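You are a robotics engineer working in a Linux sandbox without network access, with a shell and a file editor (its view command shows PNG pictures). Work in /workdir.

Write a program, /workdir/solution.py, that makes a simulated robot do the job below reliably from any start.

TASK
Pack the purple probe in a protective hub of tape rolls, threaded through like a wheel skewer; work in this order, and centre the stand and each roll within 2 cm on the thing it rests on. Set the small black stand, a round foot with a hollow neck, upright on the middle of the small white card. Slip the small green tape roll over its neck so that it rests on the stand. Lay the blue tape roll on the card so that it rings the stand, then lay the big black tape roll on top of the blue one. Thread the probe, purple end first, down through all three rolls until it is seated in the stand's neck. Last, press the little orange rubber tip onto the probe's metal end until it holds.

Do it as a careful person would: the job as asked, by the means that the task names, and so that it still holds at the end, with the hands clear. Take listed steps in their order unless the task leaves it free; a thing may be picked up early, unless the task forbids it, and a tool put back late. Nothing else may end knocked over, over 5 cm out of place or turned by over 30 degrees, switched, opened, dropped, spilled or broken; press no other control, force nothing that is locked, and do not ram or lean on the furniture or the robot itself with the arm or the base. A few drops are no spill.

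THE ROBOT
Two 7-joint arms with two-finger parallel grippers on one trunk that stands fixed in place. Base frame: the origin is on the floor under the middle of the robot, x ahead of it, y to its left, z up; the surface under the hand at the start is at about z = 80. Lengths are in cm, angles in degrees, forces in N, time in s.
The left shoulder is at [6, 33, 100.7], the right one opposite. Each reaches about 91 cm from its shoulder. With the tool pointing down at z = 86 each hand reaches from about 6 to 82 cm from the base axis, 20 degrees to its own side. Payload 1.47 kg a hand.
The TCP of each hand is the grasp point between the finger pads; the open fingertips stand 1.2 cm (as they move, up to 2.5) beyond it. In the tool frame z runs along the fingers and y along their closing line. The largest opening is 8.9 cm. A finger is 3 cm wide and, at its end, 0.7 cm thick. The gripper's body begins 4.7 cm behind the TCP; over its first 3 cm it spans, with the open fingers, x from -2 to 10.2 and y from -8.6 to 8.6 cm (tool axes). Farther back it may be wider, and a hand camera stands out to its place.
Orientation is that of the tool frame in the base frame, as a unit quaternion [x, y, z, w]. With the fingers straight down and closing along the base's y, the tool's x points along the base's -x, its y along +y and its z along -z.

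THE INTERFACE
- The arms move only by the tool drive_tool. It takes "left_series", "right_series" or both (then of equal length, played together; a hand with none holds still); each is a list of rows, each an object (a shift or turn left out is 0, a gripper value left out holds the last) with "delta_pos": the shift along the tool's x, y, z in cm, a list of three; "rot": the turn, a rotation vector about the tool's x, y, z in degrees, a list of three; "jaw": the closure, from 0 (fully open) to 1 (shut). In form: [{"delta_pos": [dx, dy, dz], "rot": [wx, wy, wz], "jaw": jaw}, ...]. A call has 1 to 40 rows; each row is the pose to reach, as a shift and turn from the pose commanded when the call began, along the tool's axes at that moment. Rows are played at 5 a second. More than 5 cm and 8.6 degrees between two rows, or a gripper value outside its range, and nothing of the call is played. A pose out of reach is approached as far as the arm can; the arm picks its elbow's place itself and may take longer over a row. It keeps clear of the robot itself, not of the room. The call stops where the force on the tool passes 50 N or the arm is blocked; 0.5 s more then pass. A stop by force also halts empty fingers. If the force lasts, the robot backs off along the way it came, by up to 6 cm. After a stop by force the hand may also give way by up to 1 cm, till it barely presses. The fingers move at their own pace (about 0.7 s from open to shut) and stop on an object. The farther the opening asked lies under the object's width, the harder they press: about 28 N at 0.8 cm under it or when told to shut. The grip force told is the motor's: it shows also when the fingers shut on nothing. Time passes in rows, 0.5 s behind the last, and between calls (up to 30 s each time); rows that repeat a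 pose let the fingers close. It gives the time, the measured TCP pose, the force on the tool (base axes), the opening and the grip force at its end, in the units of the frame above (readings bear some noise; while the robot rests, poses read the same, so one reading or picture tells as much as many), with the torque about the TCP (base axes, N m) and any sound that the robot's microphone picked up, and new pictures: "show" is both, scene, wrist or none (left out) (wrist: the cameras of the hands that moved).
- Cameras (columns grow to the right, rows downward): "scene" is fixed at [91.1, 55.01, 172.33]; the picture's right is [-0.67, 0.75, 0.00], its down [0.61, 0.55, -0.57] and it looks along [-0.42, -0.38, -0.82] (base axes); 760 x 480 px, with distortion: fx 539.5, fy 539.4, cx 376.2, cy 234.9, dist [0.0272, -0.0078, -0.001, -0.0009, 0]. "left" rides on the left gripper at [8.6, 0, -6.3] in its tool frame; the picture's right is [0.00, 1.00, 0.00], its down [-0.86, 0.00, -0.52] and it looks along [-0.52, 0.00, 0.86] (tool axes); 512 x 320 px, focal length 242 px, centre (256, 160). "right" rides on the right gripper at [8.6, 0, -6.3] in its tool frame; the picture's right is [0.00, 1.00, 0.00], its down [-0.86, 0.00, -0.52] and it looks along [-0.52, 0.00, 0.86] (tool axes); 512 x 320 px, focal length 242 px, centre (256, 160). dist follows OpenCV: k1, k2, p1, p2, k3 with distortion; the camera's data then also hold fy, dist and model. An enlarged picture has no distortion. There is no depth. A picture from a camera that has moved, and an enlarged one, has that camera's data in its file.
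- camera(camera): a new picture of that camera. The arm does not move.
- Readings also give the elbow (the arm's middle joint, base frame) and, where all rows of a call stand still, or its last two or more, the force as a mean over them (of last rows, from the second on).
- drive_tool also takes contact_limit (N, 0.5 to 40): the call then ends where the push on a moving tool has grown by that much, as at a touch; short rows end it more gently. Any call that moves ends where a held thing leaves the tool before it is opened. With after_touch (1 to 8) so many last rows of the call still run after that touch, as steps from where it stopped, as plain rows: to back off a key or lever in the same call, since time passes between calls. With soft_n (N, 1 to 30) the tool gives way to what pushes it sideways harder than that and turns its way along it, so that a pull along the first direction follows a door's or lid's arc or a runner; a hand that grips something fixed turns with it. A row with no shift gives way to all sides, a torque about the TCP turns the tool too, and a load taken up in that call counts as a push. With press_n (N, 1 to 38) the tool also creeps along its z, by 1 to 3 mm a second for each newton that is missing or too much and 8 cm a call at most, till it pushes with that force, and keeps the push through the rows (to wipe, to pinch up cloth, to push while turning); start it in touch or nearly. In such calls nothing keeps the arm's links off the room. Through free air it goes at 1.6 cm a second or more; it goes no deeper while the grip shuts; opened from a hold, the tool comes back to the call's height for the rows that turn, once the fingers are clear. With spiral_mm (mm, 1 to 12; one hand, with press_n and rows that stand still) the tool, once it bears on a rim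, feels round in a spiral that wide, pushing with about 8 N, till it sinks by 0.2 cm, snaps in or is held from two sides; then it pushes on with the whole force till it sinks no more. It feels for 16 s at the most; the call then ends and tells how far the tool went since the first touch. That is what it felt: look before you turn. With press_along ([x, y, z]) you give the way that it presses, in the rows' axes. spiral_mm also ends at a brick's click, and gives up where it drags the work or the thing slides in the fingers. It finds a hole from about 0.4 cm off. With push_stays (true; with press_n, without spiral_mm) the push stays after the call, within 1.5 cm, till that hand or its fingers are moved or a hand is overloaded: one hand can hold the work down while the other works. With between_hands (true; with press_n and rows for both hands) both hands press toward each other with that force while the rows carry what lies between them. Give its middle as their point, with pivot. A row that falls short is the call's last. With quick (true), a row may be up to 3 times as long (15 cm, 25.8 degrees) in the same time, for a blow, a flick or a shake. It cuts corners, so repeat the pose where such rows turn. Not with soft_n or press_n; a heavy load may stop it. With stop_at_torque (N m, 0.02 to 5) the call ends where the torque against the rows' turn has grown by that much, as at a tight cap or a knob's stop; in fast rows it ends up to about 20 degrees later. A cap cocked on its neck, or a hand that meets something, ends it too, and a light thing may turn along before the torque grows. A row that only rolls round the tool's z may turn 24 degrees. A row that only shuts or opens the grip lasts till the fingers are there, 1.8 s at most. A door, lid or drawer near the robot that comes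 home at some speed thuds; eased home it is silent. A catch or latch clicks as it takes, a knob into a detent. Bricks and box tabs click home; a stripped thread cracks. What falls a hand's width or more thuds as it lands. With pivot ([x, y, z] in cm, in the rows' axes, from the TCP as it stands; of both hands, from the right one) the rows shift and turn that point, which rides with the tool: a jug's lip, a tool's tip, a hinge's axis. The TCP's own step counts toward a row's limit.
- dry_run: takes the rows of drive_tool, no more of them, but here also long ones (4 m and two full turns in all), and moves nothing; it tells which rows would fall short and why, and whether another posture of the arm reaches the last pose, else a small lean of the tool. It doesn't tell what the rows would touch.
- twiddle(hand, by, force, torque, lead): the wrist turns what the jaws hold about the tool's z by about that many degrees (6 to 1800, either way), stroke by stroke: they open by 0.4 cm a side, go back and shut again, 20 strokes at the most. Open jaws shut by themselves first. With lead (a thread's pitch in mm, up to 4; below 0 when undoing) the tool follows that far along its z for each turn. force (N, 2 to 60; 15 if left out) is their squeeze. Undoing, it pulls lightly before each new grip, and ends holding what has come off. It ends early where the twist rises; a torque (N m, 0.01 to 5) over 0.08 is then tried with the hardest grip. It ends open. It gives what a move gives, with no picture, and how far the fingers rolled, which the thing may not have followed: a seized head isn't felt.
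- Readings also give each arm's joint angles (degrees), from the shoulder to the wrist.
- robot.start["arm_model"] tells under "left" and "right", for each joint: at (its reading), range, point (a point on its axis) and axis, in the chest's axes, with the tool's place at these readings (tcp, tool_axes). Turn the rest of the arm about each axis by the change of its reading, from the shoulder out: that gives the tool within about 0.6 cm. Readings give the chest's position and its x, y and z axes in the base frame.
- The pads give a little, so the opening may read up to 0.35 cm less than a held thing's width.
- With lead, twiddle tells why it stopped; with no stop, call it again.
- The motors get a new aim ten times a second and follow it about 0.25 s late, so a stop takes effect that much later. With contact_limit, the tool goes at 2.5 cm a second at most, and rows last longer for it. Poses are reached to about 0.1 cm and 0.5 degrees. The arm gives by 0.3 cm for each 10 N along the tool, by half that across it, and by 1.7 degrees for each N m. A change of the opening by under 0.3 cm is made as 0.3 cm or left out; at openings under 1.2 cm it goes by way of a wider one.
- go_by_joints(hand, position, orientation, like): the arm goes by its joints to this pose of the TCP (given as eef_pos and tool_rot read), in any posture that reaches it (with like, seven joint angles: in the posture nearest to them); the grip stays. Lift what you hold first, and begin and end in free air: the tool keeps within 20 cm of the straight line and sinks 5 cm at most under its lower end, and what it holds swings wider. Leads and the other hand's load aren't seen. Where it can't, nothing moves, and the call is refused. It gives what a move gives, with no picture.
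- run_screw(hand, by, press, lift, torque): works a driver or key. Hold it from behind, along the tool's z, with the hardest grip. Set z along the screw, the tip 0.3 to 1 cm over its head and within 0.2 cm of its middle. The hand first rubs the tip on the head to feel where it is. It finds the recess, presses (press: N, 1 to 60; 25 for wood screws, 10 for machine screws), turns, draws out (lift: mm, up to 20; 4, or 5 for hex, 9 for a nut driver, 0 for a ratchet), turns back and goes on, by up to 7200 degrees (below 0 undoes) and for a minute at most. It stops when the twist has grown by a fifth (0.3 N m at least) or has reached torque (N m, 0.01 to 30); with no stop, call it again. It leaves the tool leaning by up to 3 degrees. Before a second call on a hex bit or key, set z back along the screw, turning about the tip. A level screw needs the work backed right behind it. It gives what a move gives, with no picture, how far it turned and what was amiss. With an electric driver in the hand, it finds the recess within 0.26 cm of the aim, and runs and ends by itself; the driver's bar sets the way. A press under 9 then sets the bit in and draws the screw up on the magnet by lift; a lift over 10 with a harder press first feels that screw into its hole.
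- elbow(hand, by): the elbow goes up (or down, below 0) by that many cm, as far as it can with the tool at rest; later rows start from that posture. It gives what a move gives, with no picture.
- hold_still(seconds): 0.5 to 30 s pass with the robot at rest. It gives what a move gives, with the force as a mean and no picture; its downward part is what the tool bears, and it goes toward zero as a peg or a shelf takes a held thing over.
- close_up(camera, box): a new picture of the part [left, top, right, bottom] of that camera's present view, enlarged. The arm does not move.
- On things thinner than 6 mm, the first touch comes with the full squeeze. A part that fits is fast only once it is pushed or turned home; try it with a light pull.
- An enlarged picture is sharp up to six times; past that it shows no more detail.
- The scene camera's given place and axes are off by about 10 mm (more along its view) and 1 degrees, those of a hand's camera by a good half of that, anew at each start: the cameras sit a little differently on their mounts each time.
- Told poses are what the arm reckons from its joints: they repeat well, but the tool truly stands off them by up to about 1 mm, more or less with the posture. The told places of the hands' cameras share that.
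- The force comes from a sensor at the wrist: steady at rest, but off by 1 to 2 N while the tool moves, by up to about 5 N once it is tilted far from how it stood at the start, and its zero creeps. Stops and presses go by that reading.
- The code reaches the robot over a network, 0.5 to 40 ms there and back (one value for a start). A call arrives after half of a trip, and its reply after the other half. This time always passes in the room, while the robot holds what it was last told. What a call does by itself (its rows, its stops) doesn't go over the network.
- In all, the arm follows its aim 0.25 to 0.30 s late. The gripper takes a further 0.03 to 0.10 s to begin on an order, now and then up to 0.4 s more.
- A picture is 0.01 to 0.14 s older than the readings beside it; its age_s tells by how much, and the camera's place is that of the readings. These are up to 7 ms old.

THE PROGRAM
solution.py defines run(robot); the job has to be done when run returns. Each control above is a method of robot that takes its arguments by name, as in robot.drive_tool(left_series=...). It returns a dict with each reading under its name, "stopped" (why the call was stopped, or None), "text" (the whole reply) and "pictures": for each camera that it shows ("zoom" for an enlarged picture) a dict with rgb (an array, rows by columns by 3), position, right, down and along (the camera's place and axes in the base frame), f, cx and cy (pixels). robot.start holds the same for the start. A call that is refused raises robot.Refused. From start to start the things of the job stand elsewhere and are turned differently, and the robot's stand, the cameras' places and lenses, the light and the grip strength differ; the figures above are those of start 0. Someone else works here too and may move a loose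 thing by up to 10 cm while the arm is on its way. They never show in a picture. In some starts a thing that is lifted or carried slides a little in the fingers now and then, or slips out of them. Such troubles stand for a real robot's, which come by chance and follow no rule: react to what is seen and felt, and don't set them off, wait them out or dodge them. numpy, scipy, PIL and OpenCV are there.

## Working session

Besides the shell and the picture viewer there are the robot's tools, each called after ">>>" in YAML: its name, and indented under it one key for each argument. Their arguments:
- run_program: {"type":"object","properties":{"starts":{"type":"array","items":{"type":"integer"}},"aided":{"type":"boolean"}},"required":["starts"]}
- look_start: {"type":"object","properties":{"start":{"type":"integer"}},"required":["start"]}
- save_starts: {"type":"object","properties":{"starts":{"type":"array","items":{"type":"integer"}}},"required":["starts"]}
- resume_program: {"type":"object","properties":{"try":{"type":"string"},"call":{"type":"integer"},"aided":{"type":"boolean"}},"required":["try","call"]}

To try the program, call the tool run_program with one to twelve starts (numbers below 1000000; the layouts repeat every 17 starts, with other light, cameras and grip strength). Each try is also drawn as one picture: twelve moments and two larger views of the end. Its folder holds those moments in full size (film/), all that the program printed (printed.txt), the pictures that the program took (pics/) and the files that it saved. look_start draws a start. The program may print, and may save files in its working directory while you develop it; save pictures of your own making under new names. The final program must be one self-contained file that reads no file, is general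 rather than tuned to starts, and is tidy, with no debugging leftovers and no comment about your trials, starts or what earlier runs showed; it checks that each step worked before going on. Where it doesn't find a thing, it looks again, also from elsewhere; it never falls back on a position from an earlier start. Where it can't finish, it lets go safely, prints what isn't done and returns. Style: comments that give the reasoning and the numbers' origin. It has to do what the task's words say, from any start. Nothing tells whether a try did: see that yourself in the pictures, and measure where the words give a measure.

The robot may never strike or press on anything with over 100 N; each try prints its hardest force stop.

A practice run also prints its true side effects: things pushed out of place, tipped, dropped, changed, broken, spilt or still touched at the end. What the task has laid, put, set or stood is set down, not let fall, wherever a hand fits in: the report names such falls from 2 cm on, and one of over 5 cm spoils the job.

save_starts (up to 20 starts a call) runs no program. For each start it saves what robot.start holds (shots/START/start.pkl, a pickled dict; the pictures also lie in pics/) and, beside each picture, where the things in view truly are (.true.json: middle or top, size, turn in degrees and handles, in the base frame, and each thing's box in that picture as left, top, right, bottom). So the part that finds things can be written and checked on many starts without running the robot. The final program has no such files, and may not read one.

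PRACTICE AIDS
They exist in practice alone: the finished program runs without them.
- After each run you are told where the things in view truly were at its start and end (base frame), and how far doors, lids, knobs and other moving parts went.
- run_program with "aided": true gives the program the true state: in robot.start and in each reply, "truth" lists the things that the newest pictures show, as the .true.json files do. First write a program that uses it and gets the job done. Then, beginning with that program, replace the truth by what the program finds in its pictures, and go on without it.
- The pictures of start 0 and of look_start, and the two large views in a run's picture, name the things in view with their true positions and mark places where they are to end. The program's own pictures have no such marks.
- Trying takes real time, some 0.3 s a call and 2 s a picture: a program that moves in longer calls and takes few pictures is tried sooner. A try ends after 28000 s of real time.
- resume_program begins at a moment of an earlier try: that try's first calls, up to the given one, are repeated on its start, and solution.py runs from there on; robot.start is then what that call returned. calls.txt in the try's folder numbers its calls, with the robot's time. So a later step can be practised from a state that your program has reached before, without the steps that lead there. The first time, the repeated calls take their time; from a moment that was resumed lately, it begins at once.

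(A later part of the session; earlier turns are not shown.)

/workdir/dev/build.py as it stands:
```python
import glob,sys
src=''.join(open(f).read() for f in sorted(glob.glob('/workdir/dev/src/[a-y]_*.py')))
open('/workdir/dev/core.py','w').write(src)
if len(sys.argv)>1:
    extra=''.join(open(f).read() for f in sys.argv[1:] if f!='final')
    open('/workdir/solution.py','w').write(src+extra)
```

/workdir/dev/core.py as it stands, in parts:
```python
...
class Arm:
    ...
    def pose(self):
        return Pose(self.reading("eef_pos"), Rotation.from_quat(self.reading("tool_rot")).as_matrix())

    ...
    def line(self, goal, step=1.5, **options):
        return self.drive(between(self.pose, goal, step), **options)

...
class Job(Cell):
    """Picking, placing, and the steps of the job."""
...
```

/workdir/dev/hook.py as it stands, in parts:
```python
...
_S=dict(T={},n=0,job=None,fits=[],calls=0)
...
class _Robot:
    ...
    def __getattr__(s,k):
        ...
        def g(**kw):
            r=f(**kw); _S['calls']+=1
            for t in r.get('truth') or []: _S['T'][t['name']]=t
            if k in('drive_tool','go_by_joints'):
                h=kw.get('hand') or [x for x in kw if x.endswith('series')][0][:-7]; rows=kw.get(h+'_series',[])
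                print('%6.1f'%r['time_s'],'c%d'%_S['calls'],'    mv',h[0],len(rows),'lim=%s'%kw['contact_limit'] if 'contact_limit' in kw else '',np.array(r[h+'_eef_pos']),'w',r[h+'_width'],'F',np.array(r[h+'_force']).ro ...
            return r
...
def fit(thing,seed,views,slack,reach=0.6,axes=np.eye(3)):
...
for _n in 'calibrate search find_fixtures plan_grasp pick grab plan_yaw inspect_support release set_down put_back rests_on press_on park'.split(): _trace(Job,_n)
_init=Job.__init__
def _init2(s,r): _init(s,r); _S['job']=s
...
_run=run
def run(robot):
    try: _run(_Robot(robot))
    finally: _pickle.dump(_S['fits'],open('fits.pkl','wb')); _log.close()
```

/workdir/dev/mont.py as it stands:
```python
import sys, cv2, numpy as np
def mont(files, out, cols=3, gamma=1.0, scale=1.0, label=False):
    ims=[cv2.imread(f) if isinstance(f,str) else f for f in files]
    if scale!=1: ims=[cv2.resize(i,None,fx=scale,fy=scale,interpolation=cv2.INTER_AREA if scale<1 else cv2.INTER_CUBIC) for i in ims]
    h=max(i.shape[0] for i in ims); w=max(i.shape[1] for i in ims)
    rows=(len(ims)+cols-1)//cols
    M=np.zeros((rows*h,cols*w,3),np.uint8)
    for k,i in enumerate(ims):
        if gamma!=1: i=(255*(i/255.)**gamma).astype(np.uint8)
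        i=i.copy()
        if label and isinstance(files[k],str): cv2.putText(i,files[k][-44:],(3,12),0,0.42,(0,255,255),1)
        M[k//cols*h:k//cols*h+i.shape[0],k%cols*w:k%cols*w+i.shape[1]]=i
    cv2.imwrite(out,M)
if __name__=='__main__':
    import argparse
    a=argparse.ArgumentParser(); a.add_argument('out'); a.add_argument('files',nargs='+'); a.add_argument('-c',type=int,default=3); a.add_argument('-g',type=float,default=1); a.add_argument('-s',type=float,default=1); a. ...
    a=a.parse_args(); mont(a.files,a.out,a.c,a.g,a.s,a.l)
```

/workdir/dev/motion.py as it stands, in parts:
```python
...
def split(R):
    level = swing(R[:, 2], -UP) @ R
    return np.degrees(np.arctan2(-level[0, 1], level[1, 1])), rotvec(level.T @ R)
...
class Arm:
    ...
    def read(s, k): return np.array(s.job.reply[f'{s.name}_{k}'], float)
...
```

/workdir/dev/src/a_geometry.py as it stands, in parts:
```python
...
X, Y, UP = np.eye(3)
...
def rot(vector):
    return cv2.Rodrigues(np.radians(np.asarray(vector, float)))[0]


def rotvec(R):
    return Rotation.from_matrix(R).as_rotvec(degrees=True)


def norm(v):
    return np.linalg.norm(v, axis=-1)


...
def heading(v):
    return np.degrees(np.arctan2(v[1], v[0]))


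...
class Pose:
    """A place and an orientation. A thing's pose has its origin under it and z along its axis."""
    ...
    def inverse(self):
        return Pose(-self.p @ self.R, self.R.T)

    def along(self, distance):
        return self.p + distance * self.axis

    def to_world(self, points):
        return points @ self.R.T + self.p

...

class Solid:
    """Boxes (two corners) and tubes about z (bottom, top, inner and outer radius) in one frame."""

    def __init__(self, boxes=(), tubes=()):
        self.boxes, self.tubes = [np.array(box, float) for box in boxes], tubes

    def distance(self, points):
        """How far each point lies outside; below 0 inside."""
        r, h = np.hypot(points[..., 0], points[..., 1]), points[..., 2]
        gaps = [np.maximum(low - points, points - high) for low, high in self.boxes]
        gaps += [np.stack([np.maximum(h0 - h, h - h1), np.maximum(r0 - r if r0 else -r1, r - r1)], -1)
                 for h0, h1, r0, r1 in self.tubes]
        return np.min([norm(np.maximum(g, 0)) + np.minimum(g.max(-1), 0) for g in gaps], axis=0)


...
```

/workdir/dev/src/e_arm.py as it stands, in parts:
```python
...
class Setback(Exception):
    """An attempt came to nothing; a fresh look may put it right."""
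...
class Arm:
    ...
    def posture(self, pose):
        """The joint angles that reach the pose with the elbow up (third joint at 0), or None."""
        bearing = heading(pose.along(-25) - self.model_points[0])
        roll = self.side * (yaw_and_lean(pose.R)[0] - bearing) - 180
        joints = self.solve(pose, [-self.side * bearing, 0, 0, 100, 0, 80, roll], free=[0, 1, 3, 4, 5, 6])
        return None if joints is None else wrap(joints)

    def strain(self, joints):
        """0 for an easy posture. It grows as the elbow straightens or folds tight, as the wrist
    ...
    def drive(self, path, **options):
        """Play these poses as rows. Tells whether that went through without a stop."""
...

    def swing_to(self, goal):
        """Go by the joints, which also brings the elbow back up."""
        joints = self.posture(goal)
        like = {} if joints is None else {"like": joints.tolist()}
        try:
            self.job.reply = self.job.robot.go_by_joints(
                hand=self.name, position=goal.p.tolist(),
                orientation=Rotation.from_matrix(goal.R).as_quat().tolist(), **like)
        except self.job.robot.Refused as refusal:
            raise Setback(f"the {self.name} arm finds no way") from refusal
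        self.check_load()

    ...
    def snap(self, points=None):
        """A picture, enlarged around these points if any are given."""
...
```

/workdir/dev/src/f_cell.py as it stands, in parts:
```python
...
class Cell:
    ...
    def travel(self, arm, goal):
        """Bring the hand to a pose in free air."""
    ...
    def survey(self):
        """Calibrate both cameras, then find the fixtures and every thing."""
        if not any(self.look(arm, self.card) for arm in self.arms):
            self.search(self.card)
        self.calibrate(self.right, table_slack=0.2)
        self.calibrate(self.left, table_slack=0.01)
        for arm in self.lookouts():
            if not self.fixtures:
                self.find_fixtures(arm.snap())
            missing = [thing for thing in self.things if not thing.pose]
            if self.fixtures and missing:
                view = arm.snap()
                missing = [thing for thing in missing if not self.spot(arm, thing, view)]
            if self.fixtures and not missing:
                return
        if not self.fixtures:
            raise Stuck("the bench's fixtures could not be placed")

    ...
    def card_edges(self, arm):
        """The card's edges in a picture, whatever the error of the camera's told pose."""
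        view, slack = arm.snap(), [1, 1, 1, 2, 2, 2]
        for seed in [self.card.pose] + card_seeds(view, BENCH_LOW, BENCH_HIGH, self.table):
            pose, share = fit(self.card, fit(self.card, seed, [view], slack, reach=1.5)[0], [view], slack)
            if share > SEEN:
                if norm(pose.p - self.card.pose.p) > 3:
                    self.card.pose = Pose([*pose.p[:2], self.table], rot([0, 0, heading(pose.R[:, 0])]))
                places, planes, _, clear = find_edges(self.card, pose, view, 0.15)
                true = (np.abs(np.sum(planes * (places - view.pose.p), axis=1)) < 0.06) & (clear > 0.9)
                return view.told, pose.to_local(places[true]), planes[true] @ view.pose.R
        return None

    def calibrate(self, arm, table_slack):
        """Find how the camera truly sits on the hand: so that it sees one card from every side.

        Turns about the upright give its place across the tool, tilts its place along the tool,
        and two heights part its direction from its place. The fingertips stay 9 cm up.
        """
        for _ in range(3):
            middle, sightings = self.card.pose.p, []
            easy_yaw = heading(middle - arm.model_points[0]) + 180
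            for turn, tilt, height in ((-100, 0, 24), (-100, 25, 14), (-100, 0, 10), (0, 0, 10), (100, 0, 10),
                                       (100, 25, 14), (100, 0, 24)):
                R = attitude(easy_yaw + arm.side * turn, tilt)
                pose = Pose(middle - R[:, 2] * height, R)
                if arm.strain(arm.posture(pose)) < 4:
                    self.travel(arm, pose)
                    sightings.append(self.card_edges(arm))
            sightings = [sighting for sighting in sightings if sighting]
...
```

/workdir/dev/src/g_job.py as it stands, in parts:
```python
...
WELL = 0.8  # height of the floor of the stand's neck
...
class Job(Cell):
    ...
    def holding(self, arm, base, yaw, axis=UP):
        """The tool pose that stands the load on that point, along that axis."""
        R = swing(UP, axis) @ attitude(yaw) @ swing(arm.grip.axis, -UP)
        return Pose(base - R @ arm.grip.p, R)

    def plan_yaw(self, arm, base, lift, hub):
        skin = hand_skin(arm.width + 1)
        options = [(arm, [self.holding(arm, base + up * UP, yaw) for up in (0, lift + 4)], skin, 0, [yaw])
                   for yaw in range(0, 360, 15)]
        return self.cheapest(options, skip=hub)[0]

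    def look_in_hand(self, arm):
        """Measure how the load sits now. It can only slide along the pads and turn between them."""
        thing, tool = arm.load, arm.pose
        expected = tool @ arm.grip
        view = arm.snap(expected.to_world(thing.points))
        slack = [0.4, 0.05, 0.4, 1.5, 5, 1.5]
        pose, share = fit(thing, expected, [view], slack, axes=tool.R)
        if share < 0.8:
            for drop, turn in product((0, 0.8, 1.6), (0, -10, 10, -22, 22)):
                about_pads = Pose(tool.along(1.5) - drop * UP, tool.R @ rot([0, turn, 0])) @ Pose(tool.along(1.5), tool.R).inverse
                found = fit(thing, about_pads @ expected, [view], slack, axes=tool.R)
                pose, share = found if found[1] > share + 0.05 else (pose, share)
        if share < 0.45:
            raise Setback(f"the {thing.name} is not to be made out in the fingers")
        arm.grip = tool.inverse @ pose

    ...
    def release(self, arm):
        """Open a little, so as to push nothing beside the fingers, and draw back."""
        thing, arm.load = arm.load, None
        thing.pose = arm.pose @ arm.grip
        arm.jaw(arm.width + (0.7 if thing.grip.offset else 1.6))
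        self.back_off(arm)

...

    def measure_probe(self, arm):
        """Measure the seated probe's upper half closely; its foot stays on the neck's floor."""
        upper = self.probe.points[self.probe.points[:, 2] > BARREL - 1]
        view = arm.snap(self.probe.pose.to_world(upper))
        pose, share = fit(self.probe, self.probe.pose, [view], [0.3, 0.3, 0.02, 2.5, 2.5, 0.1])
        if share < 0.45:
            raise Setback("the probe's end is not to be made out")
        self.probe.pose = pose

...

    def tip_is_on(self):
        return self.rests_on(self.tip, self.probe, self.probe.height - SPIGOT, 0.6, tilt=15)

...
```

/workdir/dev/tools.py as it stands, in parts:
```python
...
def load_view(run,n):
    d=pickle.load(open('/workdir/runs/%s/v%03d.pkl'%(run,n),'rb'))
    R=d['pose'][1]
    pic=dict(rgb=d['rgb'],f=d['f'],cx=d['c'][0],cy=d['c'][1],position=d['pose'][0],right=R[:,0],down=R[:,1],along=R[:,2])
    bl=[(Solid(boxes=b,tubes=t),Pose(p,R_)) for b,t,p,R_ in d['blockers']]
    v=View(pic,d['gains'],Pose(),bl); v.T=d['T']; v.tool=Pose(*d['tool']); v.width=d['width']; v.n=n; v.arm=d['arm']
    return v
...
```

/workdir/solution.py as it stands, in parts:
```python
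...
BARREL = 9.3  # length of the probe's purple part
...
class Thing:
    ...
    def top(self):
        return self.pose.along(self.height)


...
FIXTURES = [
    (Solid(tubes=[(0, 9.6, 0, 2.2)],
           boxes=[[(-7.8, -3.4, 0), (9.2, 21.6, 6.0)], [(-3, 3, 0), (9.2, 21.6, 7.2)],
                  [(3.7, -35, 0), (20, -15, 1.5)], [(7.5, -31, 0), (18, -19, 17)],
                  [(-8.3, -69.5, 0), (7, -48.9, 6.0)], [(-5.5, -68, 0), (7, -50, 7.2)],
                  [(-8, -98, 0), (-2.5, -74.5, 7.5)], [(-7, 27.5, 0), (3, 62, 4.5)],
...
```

View /workdir/pics/a.png

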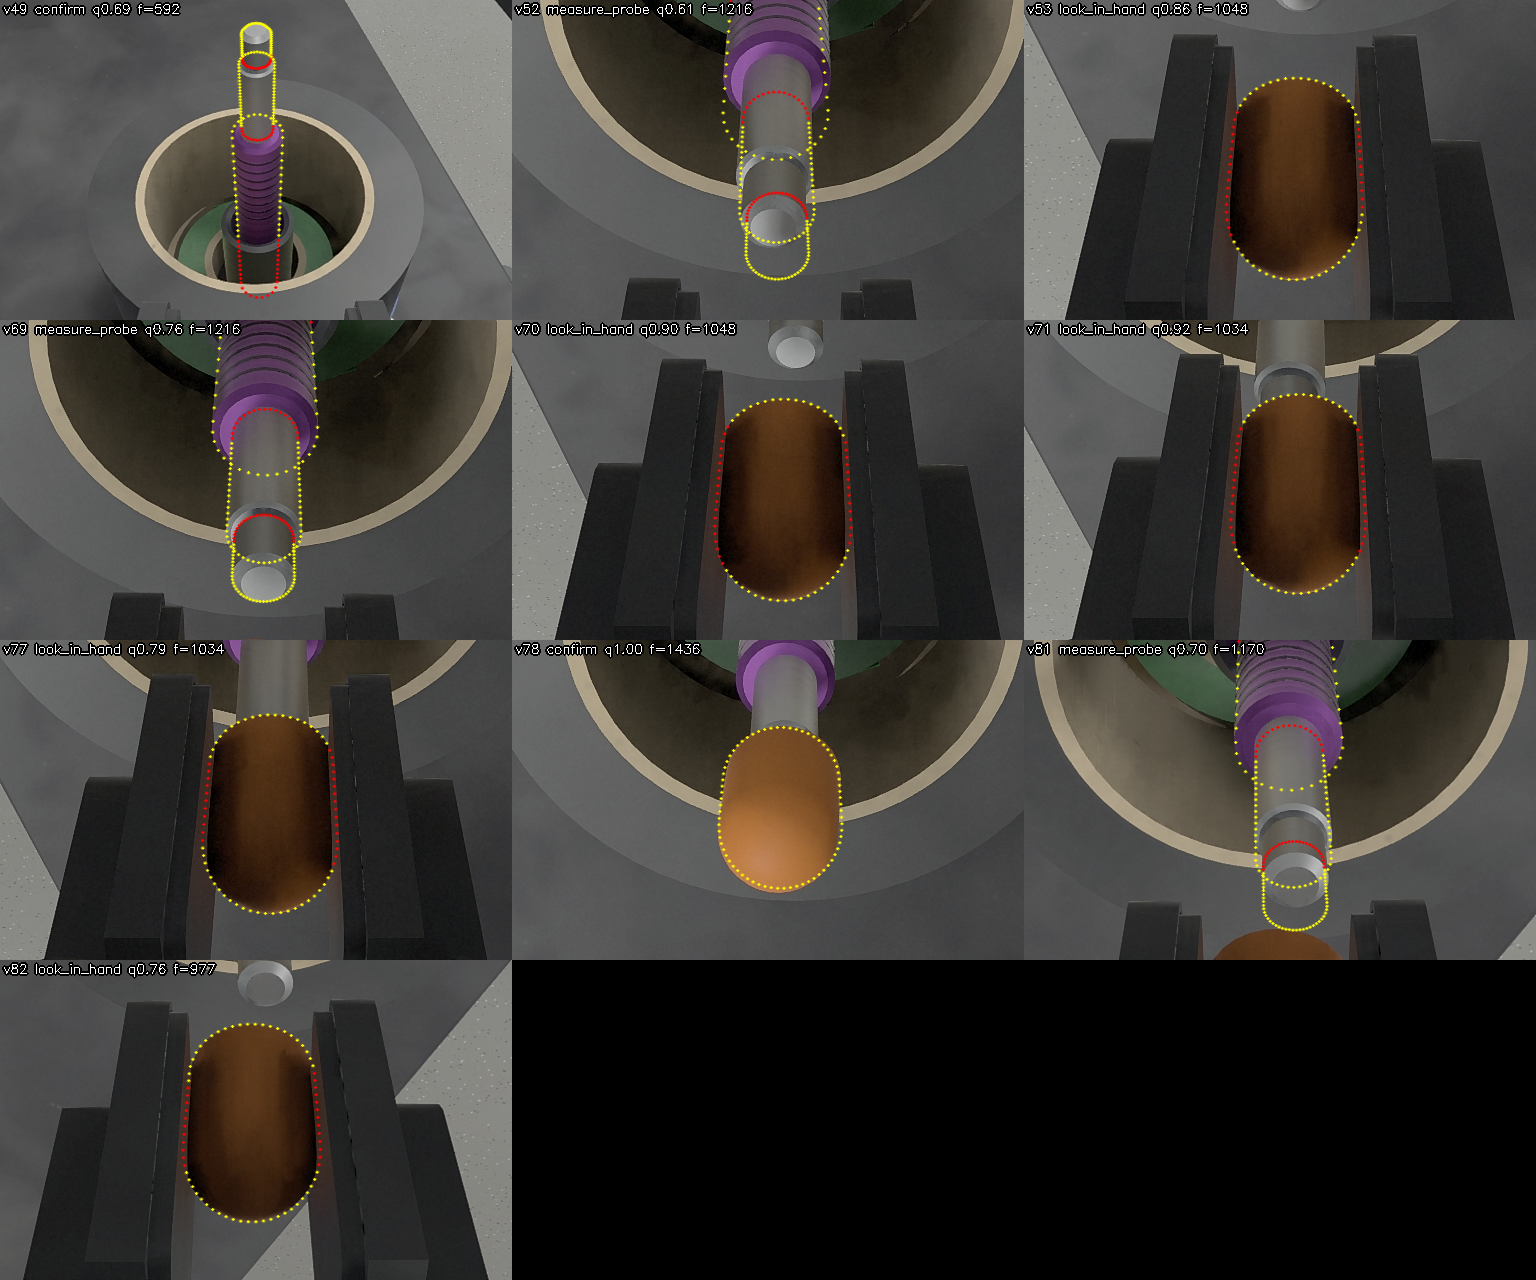

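```bash
cd /workdir; sed -n 195,204p runs/012_start11/calls.txt | cut -c1-200; sed -n 1,12p runs/012_start11/log.txt | cut -c1-200; grep -n "mount\|v4[5-9]" runs/012_start11/log.txt | cut -c1-200
cat > dev/x_noise.py <<'EOF'

import pickle
np.set_printoptions(suppress=True,precision=3,linewidth=200)
def run(robot):
    now=robot.start
    class R: pass
    r=R(); r.start=pickle.load(open('/workdir/shots/11/start.pkl','rb')); r.Refused=robot.Refused; r.drive_tool=robot.drive_tool
    job=Job(r); job.reply=now; arm=job.right
    home=arm.pose+3*UP
    def rep(tag,goal): print(tag,'err',arm.pose.p-goal.p,'ang',rotvec(arm.pose.R@goal.R.T).round(2),'t',job.reply['time_s'])
    arm.line(home); rep('home',home)
    for k in range(5): arm.line(home); rep(' again',home)
    for k in range(4):
        job.reply=robot.drive_tool(right_series=[{}]); rep(' empty row',home)
    job.reply=robot.hold_still(seconds=1); rep('still',home)
    for k in range(3):
        for z in (0.3,0.6,0.9,1.2):
            g=home+-z*UP; arm.line(g); rep('down %.1f'%z,g)
        arm.line(home); rep('up',home)
    # open loop: pure shifts along z
    for k in range(2):
        for i in range(4):
            job.reply=robot.drive_tool(right_series=[{'delta_pos':[0,0,0.3]}]); rep('open %d'%i,home+-0.3*(i+1)*UP)
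        job.reply=robot.drive_tool(right_series=[{'delta_pos':[0,0,-1.2]}]); rep('open up',home)
    for k in range(3):
        g=home+-1.2*UP; arm.line(g,step=0.1,contact_limit=13); rep('slow down',g)
        arm.line(home); rep('up',home)
EOF
python3 dev/build.py dev/x_noise.py
```

```text
195 307.2 s drive_tool
196 309.0 s drive_tool
197 312.9 s drive_tool
198 312.9 s close_up
199 313.1 s close_up
200 313.9 s drive_tool
201 314.7 s drive_tool
202 317.6 s drive_tool
203 317.6 s close_up
204 318.7 s drive_tool
   0.0 c2   fit v2 confirm card q 0.51 [48.82 13.07 80.04] tilt 0.0 moved [ 0.08 -0.04 -0.  ] ERR [-0.48  0.17  0.04] ttilt 0
   0.0 c2   fit v2 confirm card q 1.00 [49.07 12.91 79.43] tilt 0.4 moved [ 0.33 -0.2  -0.62] ERR [-0.23  0.01 -0.57] ttilt 0
   0.0 c2 > calibrate right
   0.0 c2 > park left
   3.3 c3     mv l 0  [ 30.01  48.02 108.02] w 8.87 F [ 0.  -0.1  0. ] J [ -31  -38   -1  132    0   86 -101] 
   6.0 c4     mv r 11  [ 49.06  12.86 103.38] w 8.87 F [ 0.3 -0.3  0.8] J [  60   36  -24   58   14   88 -106] 
   6.0 c5 > park left
   8.1 c6     mv r 6  [54.08  9.72 92.11] w 8.87 F [ 0.  -0.2 -0.3] J [  40   48  -14   55   32   89 -121] 
   8.1 c7 > park left
   9.7 c8     mv r 4  [49.07 12.98 89.4 ] w 8.87 F [0.2 0.1 0.3] J [  64   37  -24   80   16   66 -109] 
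   9.7 c9 > park left
  13.4 c10     mv r 15  [49.02 12.94 89.32] w 8.87 F [-0.1  0.1 -0.2] J [ 76  42 -41  80  28  69 -15] 
19:  20.6 c17    mount [ 0.23 -0.06 -1.28] [0.08 0.05 0.03] table 79.78
32:  44.1 c33    mount [-0.19  0.6  -0.18] [-0.02  0.3   0.12] table 79.78
200: 201.5 c120   fit v45 confirm probe q 0.87 [ 46.   -15.06  80.56] tilt 90.0 moved [ 0.16  0.3  -0.01] ERR [ 0.4  -0.06 -0.24] ttilt 90
201: 201.5 c120   fit v45 confirm probe q 0.88 [ 46.17 -15.06  80.45] tilt 90.1 moved [ 0.32  0.31 -0.12] ERR [ 0.57 -0.06 -0.35] ttilt 90
203: 204.5 c122   fit v46 confirm probe q 0.83 [ 46.02 -15.07  80.57] tilt 90.0 moved [ 0.01 -0.01  0.01] ERR [ 0.42 -0.07 -0.23] ttilt 90
204: 204.5 c122   fit v46 confirm probe q 0.84 [ 45.86 -15.07  80.69] tilt 89.5 moved [-0.14 -0.01  0.13] ERR [ 0.26 -0.07 -0.11] ttilt 90
215: 217.3 c127   fit v47 confirm stand q 0.92 [49.29 12.8  82.66] tilt 0.0 moved [-0.13 -0.32  0.01] ERR [-0.01 -0.2  -0.14] ttilt 0
216: 217.3 c127   fit v47 confirm stand q 0.20 [48.4  14.38 79.7 ] tilt 29.8 moved [-1.01  1.26 -2.95] ERR [-0.9   1.38 -3.1 ] ttilt 0
218: 218.7 c129   fit v48 look_in_hand probe q 0.70 [49.34 12.85 95.08] tilt 0.3 moved [0.04 0.07 0.48] ERR [ 0.04 -0.15 -0.02] ttilt 0
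219: 218.7 c129   fit v48 look_in_hand probe q 0.70 [49.34 12.85 95.08] tilt 0.3 moved [0.04 0.07 0.48] ERR [ 0.04 -0.15 -0.02] ttilt 0
220: 218.7 c129   fit v48 look_in_hand probe q 0.68 [49.33 12.83 95.02] tilt 0.2 moved [-0.04 -0.21  0.56] ERR [ 0.03 -0.17 -0.08] ttilt 0
221: 218.7 c129   fit v48 look_in_hand probe q 0.44 [49.35 12.91 95.06] tilt 6.2 moved [0.1  0.33 0.26] ERR [ 0.05 -0.09 -0.04] ttilt 0
222: 218.7 c129   fit v48 look_in_hand probe q 0.51 [49.49 13.55 95.06] tilt 22.4 moved [0.03 0.2  0.72] ERR [ 0.19  0.55 -0.04] ttilt 0
223: 218.7 c129   fit v48 look_in_hand probe q 0.52 [49.21 12.35 95.3 ] tilt 20.3 moved [ 0.02 -0.    0.23] ERR [-0.09 -0.65  0.2 ] ttilt 0
224: 218.7 c129   fit v48 look_in_hand probe q 0.48 [49.37 12.96 94.58] tilt 2.4 moved [0.07 0.18 0.78] ERR [ 0.07 -0.04 -0.52] ttilt 0
225: 218.7 c129   fit v48 look_in_hand probe q 0.52 [49.33 13.09 94.48] tilt 7.8 moved [-0.04  0.06  0.82] ERR [ 0.03  0.09 -0.62] ttilt 0
226: 218.7 c129   fit v48 look_in_hand probe q 0.51 [49.41 13.13 94.42] tilt 5.6 moved [0.16 0.56 0.43] ERR [ 0.11  0.13 -0.68] ttilt 0
227: 218.7 c129   fit v48 look_in_hand probe q 0.50 [49.33 13.1  94.18] tilt 11.2 moved [-0.13 -0.25  0.63] ERR [ 0.03  0.1  -0.92] ttilt 0
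228: 218.7 c129   fit v48 look_in_hand probe q 0.56 [49.31 12.78 95.75] tilt 25.5 moved [0.12 0.43 1.48] ERR [ 0.01 -0.22  0.65] ttilt 0
229: 218.7 c129   fit v48 look_in_hand probe q 0.40 [49.33 12.88 93.71] tilt 3.4 moved [0.03 0.1  0.7 ] ERR [ 0.03 -0.12 -1.39] ttilt 0
230: 218.7 c129   fit v48 look_in_hand probe q 0.32 [49.37 13.27 93.67] tilt 7.7 moved [-0.    0.23  0.81] ERR [ 0.07  0.27 -1.43] ttilt 0
231: 218.7 c129   fit v48 look_in_hand probe q 0.43 [49.36 13.   93.97] tilt 4.0 moved [0.12 0.43 0.77] ERR [ 0.06 -0.   -1.13] ttilt 0
232: 218.7 c129   fit v48 look_in_hand probe q 0.31 [49.53 13.79 93.4 ] tilt 18.3 moved [0.08 0.43 0.66] ERR [ 0.23  0.79 -1.7 ] ttilt 0
233: 218.7 c129   fit v48 look_in_hand probe q 0.52 [49.19 12.56 94.42] tilt 27.2 moved [0.   0.2  0.95] ERR [-0.11 -0.44 -0.68] ttilt 0
240: 232.0 c134   fit v49 confirm probe q 0.69 [49.23 12.52 87.11] tilt 0.0 moved [-0.09 -0.25 -0.  ] ERR [-0.07 -0.38 -0.19] ttilt 0
241: 232.0 c134   fit v49 confirm probe q 0.68 [49.16 12.44 86.94] tilt 1.6 moved [-0.16 -0.33 -0.17] ERR [-0.14 -0.46 -0.36] ttilt 0
```

>>> resume_program:
  try: "012_start11"
  call: 201
  aided: true

```text
start 11: the program ran to its end; ended at 355 s after 42 calls; force stops 0; side effects: probe/cap is still touched; picture: runs/013_start11/film.png
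truly, at the start (base frame, cm): probe stand middle [65.4, 11.2, 82.7], turned 25.0 degrees; test log card middle [49.3, 12.9, 80.0], turned 113.0 degrees; insulating tape middle [51.7, 27.4, 80.9], turned 19.0 degrees; masking tape middle [54.6, 41.7, 81.2], turned -151.0 degrees; duct tape middle [43.0, -26.0, 82.4], turned -174.0 degrees; touch probe middle [45.6, -15.0, 80.8], turned -90.0 degrees; probe stand well top [65.4, 11.2, 80.8], turned 25.0 degrees; rubber tip middle [63.0, -7.0, 81.1], turned -90.0 degrees; meter switch middle [71.3, -21.7, 85.7], turned to 60.0 degrees (shut 0.0, open 60.0); log button middle [68.7, -28.5, 85.2], slid to -0.0 (shut 0.0, open 0.4); plus jog button middle [69.2, 32.3, 85.6], slid to -0.0 (shut 0.0, open 0.4); tare button middle [72.5, -26.3, 85.2], slid to -0.0 (shut 0.0, open 0.4); minus jog button middle [69.2, 36.3, 85.6], slid to -0.0 (shut 0.0, open 0.4); clear button middle [72.5, -30.7, 85.2], slid to -0.0 (shut 0.0, open 0.4); sweep button middle [69.2, 40.7, 85.6], slid to -0.0 (shut 0.0, open 0.4); stop knob middle [74.3, 29.9, 87.9], slid to 0.0 (shut 0.0, open 0.8)
truly, at the end (base frame, cm): probe stand middle [49.4, 13.0, 82.8], turned 22.0 degrees; test log card middle [49.3, 12.9, 80.0], turned 113.0 degrees; insulating tape middle [49.5, 13.1, 82.3], turned 17.0 degrees; masking tape middle [49.0, 12.8, 81.3], turned -153.0 degrees; duct tape middle [49.4, 12.9, 85.0], turned -171.0 degrees; touch probe middle [49.3, 13.0, 87.3], turned -13.0 degrees; probe stand well top [49.4, 13.0, 80.9], turned 22.0 degrees; rubber tip middle [49.5, 13.0, 98.2], turned -86.0 degrees; plus jog button middle [69.2, 32.3, 85.6], slid to -0.0 (shut 0.0, open 0.4); stop knob middle [74.3, 29.9, 87.9], slid to 0.0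 (shut 0.0, open 0.8); minus jog button middle [69.2, 36.3, 85.6], slid to -0.0 (shut 0.0, open 0.4); sweep button middle [69.2, 40.7, 85.6], slid to -0.0 (shut 0.0, open 0.4); turntable middle [85.4, 5.0, 90.9], turned to 90.0 degrees (shut 0.0, open 90.0); white bar middle [87.2, 5.0, 95.0], turned -90.0 degrees; angle dial middle [78.1, 35.7, 86.1], turned to 120.0 degrees (shut -120.0, open 120.0); force plate middle [87.2, 5.0, 93.7], slid to -0.0 (shut 0.0, open 0.0)
truly, parts that move: meter switch turns from 0 (shut) to 60 (open) degrees: 60 at the start, 60 to 60 on the way, 60 at the end; log button slides from 0 (shut) to 4 (open) mm: -0 at the start, -0 to -0 on the way, -0 at the end; plus jog button slides from 0 (shut) to 4 (open) mm: -0 at the start, -0 to -0 on the way, -0 at the end; tare button slides from 0 (shut) to 4 (open) mm: -0 at the start, -0 to -0 on the way, -0 at the end; minus jog button slides from 0 (shut) to 4 (open) mm: -0 at the start, -0 to -0 on the way, -0 at the end; clear button slides from 0 (shut) to 4 (open) mm: -0 at the start, -0 to -0 on the way, -0 at the end; sweep button slides from 0 (shut) to 4 (open) mm: -0 at the start, -0 to -0 on the way, -0 at the end; stop knob slides from 0 (shut) to 8 (open) mm: 0 at the start, 0 to 0 on the way, 0 at the end
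home err [-0.06 -0.01 -0.09] ang [-0.64  0.09 -0.  ] t 315.9
 again err [0.01 0.07 0.03] ang [0. 0. 0.] t 316.7
 again err [-0.07 -0.03  0.02] ang [0. 0. 0.] t 317.4
 again err [ 0.1  -0.01  0.04] ang [0. 0. 0.] t 318.2
 again err [-0.1  -0.02  0.  ] ang [0. 0. 0.] t 318.9
 again err [ 0.02  0.04 -0.08] ang [0. 0. 0.] t 319.7
 empty row err [ 0.01  0.04 -0.09] ang [0. 0. 0.] t 320.5
 empty row err [ 0.01  0.04 -0.09] ang [0. 0. 0.] t 321.2
 empty row err [ 0.01  0.04 -0.09] ang [0. 0. 0.] t 322.0
 empty row err [ 0.01  0.04 -0.09] ang [0. 0. 0.] t 322.7
still err [ 0.01  0.04 -0.09] ang [0. 0. 0.] t 324.3
down 0.3 err [ 0.06 -0.02  0.08] ang [0. 0. 0.] t 325.0
down 0.6 err [ 0.01  0.03 -0.03] ang [0. 0. 0.] t 325.8
down 0.9 err [-0.03 -0.09 -0.04] ang [0. 0. 0.] t 326.6
down 1.2 err [0.08 0.07 0.1 ] ang [0. 0. 0.] t 327.3
up err [-0.09  0.   -0.14] ang [-0.07  0.09  0.  ] t 328.1
down 0.3 err [ 0.12 -0.02  0.11] ang [ 0.28 -0.36  0.  ] t 328.9
down 0.6 err [-0.09  0.01 -0.04] ang [0. 0. 0.] t 329.7
down 0.9 err [ 0.   -0.07  0.02] ang [0. 0. 0.] t 330.4
down 1.2 err [0.02 0.07 0.01] ang [0. 0. 0.] t 331.2
up err [-0.05  0.   -0.08] ang [0.09 0.07 0.  ] t 332.0
down 0.3 err [-0.01 -0.02  0.07] ang [0. 0. 0.] t 332.7
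down 0.6 err [0.02 0.03 0.05] ang [ 0.16 -0.02  0.  ] t 333.5
down 0.9 err [ 0.1  -0.02 -0.14] ang [0.09 0.07 0.  ] t 334.2
down 1.2 err [-0.09 -0.03  0.09] ang [0. 0. 0.] t 335.0
up err [-0.01  0.01 -0.04] ang [0. 0. 0.] t 335.9
open 0 err [0.01 0.   0.02] ang [0. 0. 0.] t 336.7
open 1 err [ 0.02  0.02 -0.03] ang [0. 0. 0.] t 337.4
open 2 err [0.01 0.03 0.03] ang [0. 0. 0.] t 338.2
open 3 err [ 0.01  0.02 -0.01] ang [0. 0. 0.] t 338.9
open up err [-0.01 -0.01 -0.06] ang [0.09 0.07 0.  ] t 339.7
open 0 err [ 0.05 -0.02 -0.02] ang [0. 0. 0.] t 340.5
open 1 err [ 0.08  0.01 -0.04] ang [0. 0. 0.] t 341.2
open 2 err [0.07 0.02 0.03] ang [0. 0. 0.] t 342.0
open 3 err [ 0.05  0.03 -0.05] ang [0. 0. 0.] t 342.8
open up err [-0.06  0.07  0.  ] ang [0. 0. 0.] t 343.5
slow down err [ 0.06 -0.03 -0.04] ang [0. 0. 0.] t 346.7
up err [-0.05 -0.02 -0.01] ang [0. 0. 0.] t 347.4
slow down err [ 0.06  0.03 -0.01] ang [0. 0. 0.] t 350.4
up err [-0.04 -0.07 -0.06] ang [0.09 0.07 0.  ] t 351.1
slow down err [0.05 0.02 0.11] ang [-0.28  0.36  0.  ] t 354.1
up err [ 0.02  0.03 -0.03] ang [-0.36 -0.28 -0.  ] t 354.9
```

```bash
cd /workdir; cat > /tmp/a.py <<'EOF'
import sys; sys.path.insert(0,'/workdir/dev')
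from tools import *
np.set_printoptions(suppress=True,precision=3,linewidth=200)
for n in range(50,79):
    v=load_view('012_start11',n); s=v.tool.inverse@v.pose
    print(n,s.p,rotvec(s.R),v.tool.p)
EOF
python3 /tmp/a.py; cat runs/013_start11/pics/*.json 2>/dev/null | head -40; python3 -c "
import pickle; s=pickle.load(open('/workdir/shots/11/start.pkl','rb')); p=s['pictures']['left']; print({k:v for k,v in p.items() if k!='rgb'}); print({k:v for k,v in s.items() if k not in('pictures','arm_model','text','truth')})"
```

```text
50 [ 9.475  0.215 -7.364] [-24.466 -24.226  87.587] [63.31 -7.29 90.96]
51 [ 9.47   0.224 -7.363] [-24.454 -24.143  87.629] [63.01 -6.94 85.3 ]
52 [ 9.484  0.202 -7.355] [-24.45  -24.151  87.633] [49.18 12.38 98.2 ]
53 [ 9.496  0.168 -7.355] [-24.404 -24.144  87.604] [49.18 12.38 98.2 ]
54 [ 9.445  0.194 -7.367] [-24.41  -24.111  87.695] [49.41 12.55 96.2 ]
55 [ 9.48   0.216 -7.368] [-24.458 -24.187  87.662] [49.22 12.56 98.  ]
56 [ 9.455  0.234 -7.317] [-24.447 -24.255  87.653] [49.22 12.56 98.  ]
57 [ 9.478  0.198 -7.385] [-24.469 -24.137  87.702] [49.38 12.93 96.19]
58 [ 9.454  0.226 -7.386] [-24.485 -24.168  87.618] [49.27 12.76 97.83]
59 [ 9.458  0.205 -7.397] [-24.465 -24.159  87.61 ] [49.27 12.76 97.83]
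60 [ 9.469  0.177 -7.38 ] [-24.549 -24.109  87.576] [49.39 13.01 96.19]
61 [ 9.469  0.213 -7.366] [-24.486 -24.197  87.552] [49.3  13.04 97.86]
62 [ 9.467  0.162 -7.345] [-24.489 -24.218  87.488] [49.3  13.04 97.86]
63 [ 9.45   0.223 -7.388] [-24.47  -24.117  87.708] [49.43 13.35 96.23]
64 [ 9.501  0.183 -7.355] [-24.523 -24.19   87.599] [49.36 13.12 98.03]
65 [ 9.493  0.186 -7.334] [-24.509 -24.218  87.582] [49.36 13.12 98.03]
66 [ 9.445  0.217 -7.37 ] [-24.471 -24.142  87.641] [49.45 13.   96.19]
67 [ 9.459  0.194 -7.378] [-24.544 -24.234  87.576] [62.95 -6.92 91.05]
68 [ 9.459  0.186 -7.321] [-24.505 -24.211  87.528] [63.11 -7.03 85.26]
69 [ 9.478  0.202 -7.351] [-24.555 -24.175  87.641] [49.26 13.05 98.19]
70 [ 9.494  0.146 -7.361] [-24.51  -24.156  87.578] [49.26 13.05 98.19]
71 [ 9.474  0.222 -7.359] [-24.401 -24.239  87.589] [49.47 13.12 96.25]
72 [ 9.461  0.206 -7.365] [-24.477 -24.239  87.569] [49.35 13.1  98.1 ]
73 [ 9.454  0.218 -7.324] [-24.497 -24.263  87.576] [49.35 13.1  98.1 ]
74 [ 9.473  0.208 -7.367] [-24.466 -24.129  87.542] [49.43 13.28 96.25]
75 [ 9.489  0.215 -7.349] [-24.525 -24.227  87.553] [49.31 13.03 98.04]
76 [ 9.492  0.224 -7.349] [-24.525 -24.218  87.557] [49.31 13.03 98.04]
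77 [ 9.478  0.227 -7.355] [-24.42  -24.114  87.562] [49.31 12.99 95.35]
78 [ 9.458  0.206 -7.349] [-24.455 -24.199  87.638] [ 49.26  12.83 103.71]
{'position': array([ 30.4 ,  24.79, 111.01]), 'right': array([-0.0014,  1.    ,  0.0017]), 'down': array([8.534e-01, 3.000e-04, 5.213e-01]), 'along': array([ 0.5213,  0.0021, -0.8534]), 'f': 242.4, 'cx': 256.0, 'cy': 160.0, 'age_s': 0.043}
{'stopped': None, 'time_s': 0.0, 'left_eef_pos': [39.03, 24.85, 104.66], 'left_tool_rot': [0.0, 1.0, 0.001, 0.001], 'left_force': [0.0, 0.0, 0.0], 'left_wrist_torque': [0.0, 0.0, 0.0], 'left_width': 8.87, 'left_grip_force': 0.0, 'left_joint angles': [80.8, -46.4, -46.3, 127.5, -31.8, 88.6, -134.2], 'left_elbow': [6.8, 52.1, 123.51], 'right_eef_pos': [44.16, -13.84, 104.58], 'right_tool_rot': [0.001, 1.0, 0.0, 0.0], 'right_force': [0.0, 0.0, 0.0], 'right_wrist_torque': [0.0, 0.0, 0.0], 'right_width': 8.87, 'right_grip_force': 0.0, 'right_joint angles': [59.5, -11.8, -29.8, 114.7, -6.0, 75.6, -148.2], 'right_elbow': [7.47, -35.61, 130.3], 'chest position': [0.01, 0.01, 100.71], 'chest axes': [[1.0, -0.0002, 0.0], [0.0002, 1.0, 0.0], [0.0, 0.0, 1.0]]}
```

```bash
cd /workdir; python3 - <<'EOF'
import re
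p='dev/src/f_cell.py'; s=open(p).read()
s=s.replace('''        self.calibrate(self.right, table_slack=0.2)''','''        self.calibrate(self.right, table_slack=0.1)''')
s=s.replace('''            middle, sightings = self.card.pose.p, []
''','''            self.card.pose = laid_flat(self.card.pose, self.table)
            middle, sightings = self.card.pose.p, []
''')
s=s.replace('''self.card.pose = Pose([*pose.p[:2], self.table], rot([0, 0, heading(pose.R[:, 0])]))''','''self.card.pose = laid_flat(pose, self.table)''')
open(p,'w').write(s)
p='dev/src/a_geometry.py'; s=open(p).read()
s=s.replace('''class Solid:''','''def laid_flat(pose, z):
    """The pose set upright on level z."""
    return Pose([*pose.p[:2], z], rot([0, 0, heading(pose.R[:, 0])]))


class Solid:''')
open(p,'w').write(s)
p='dev/src/e_arm.py'; s=open(p).read()
s=s.replace('''    def swing_to(self, goal):''','''    def line_up(self, goal):
        """A move lands only to 0.1 cm but is read to 0.01, so go on till one lands close."""
        self.line(goal)
        for _ in range(10):
            miss = goal.p - self.pose.p
            if norm(miss[:2]) < 0.04:
                break
            self.line(self.pose + 0.6 * miss)

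    def press(self, force):
        """Push along the fingers with that force for two seconds."""
        self.drive([self.pose] * 10, press_n=force)

    def swing_to(self, goal):''')
open(p,'w').write(s)
p='dev/src/g_job.py'; s=open(p).read()
a=s.index('    def measure_probe'); b=s.index('    def tip_is_on')
s=s[:a]+'''    def measure_probe(self, arm, yaw):
        """Measure the seated probe from two sides, since one view tells little along its line of
        sight. It stands upright on its flat foot. From 1.8 cm over it the camera sees past the tip."""
        probe, views = self.probe, []
        upper = probe.points[probe.points[:, 2] > BARREL - 2]
        over = probe.top() + 1.8 * UP
        aside = min((yaw - 75, yaw + 75), key=lambda turned: arm.strain(arm.posture(self.holding(arm, over, turned))))
        for turn in (aside, yaw):
            self.travel(arm, self.holding(arm, over, turn))
            views.append(arm.snap(probe.pose.to_world(upper)))
        pose, share = fit(probe, Pose(self.stand.pose.along(WELL)), views, [0.5, 0.5, 0.02, 0.3, 0.3, 0.1])
        if share < 0.5:
            raise Setback("the probe's end is not to be made out")
        probe.pose = pose

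    def press_on(self, arm):
        """Line the held tip up over the probe's end, and push it home."""
        probe, hub = self.probe, self.things[:-1]
        yaw = self.plan_yaw(arm, probe.top(), 2, hub)
        self.measure_probe(arm, yaw)
        for shift in (0, 0.12, -0.12, 0.24, -0.24):
            self.look_in_hand(arm)
            arm.line_up(self.holding(arm, probe.top() + shift * arm.pose.R[:, 0] + 0.25 * UP, yaw))
            arm.line(arm.pose + -3.5 * UP, step=0.15, contact_limit=11)
            self.look_in_hand(arm)
            sunk = (probe.top() - (arm.pose @ arm.grip).p)[2]
            if sunk > 0.4:
                arm.line(arm.pose + -2 * UP, step=0.15, contact_limit=16)
                self.release(arm)
                return
            arm.line(arm.pose + 1.0 * UP)
        raise Setback("the rubber tip does not go onto the probe")

'''+s[b:]
s=s.replace("if share < 0.8:\n            for drop","if share < 0.65:\n            for drop")
open(p,'w').write(s)
p='dev/hook.py'; s=open(p).read()
s=s.replace('''_init=Job.__init__''','''def _P(p): return None if p is None else (p.p,p.R)
def _dump(s):
    d=dict(table=s.table,knob=s.fixtures[0][1].p if s.fixtures else None,things=[_P(t.pose) for t in s.things],busy=s.busy.name,taken=_P(s.taken_from),
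           arms=[(_P(a.mount),a.load.name if a.load else None,_P(a.grip)) for a in s.arms],reply={k:v for k,v in s.reply.items() if k!='pictures'})
    _pickle.dump(d,open('state_c%03d.pkl'%_S['calls'],'wb'))
def _dumping(name):
    f=getattr(Job,name)
    def g(s,*a,**k): _dump(s); return f(s,*a,**k)
    setattr(Job,name,g)
for _n in 'pick set_down press_on'.split(): _dumping(_n)
def resumed(robot,run,call):
    class R: pass
    r=_Robot(robot); r.start=_pickle.load(open('/workdir/runs/%s/start.pkl'%run,'rb')); _pickle.dump(r.start,open('start.pkl','wb'))
    job=Job(r); d=_pickle.load(open('/workdir/runs/%s/state_c%03d.pkl'%(run,call),'rb')); Q=lambda t: None if t is None else Pose(*t)
    job.reply=d['reply']; job.table=d['table']; job.fixtures=[(so,po+d['knob']) for so,po in FIXTURES]; _S['calls']=call
    for t,p in zip(job.things,d['things']): t.pose=Q(p)
    for a,(m,l,g) in zip(job.arms,d['arms']): a.mount,a.grip,a.load=Q(m),Q(g),{t.name:t for t in job.things}.get(l)
    job.busy=getattr(job,d['busy']); job.taken_from=Q(d['taken']); return job
_init=Job.__init__''')
s=s.replace('''    try: _run(_Robot(robot))''','''    _pickle.dump(robot.start,open('start.pkl','wb'))
    try: _run(_Robot(robot))''')
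s=s.replace("'lim=%s'%kw['contact_limit'] if 'contact_limit' in kw else ''","' '.join('%s=%s'%(k[:7],v) for k,v in kw.items() if k in('contact_limit','press_n','spiral_mm'))")
s=s.replace("(r['stopped'] or '')[:100]","(r['stopped'] or '')[:100].replace('the force on the tool changed by as much as was asked','TOUCH')")
open(p,'w').write(s)
EOF
python3 dev/build.py dev/hook.py; python3 -c "import ast;ast.parse(open('/workdir/solution.py').read())"
```

```text
(no output)
```

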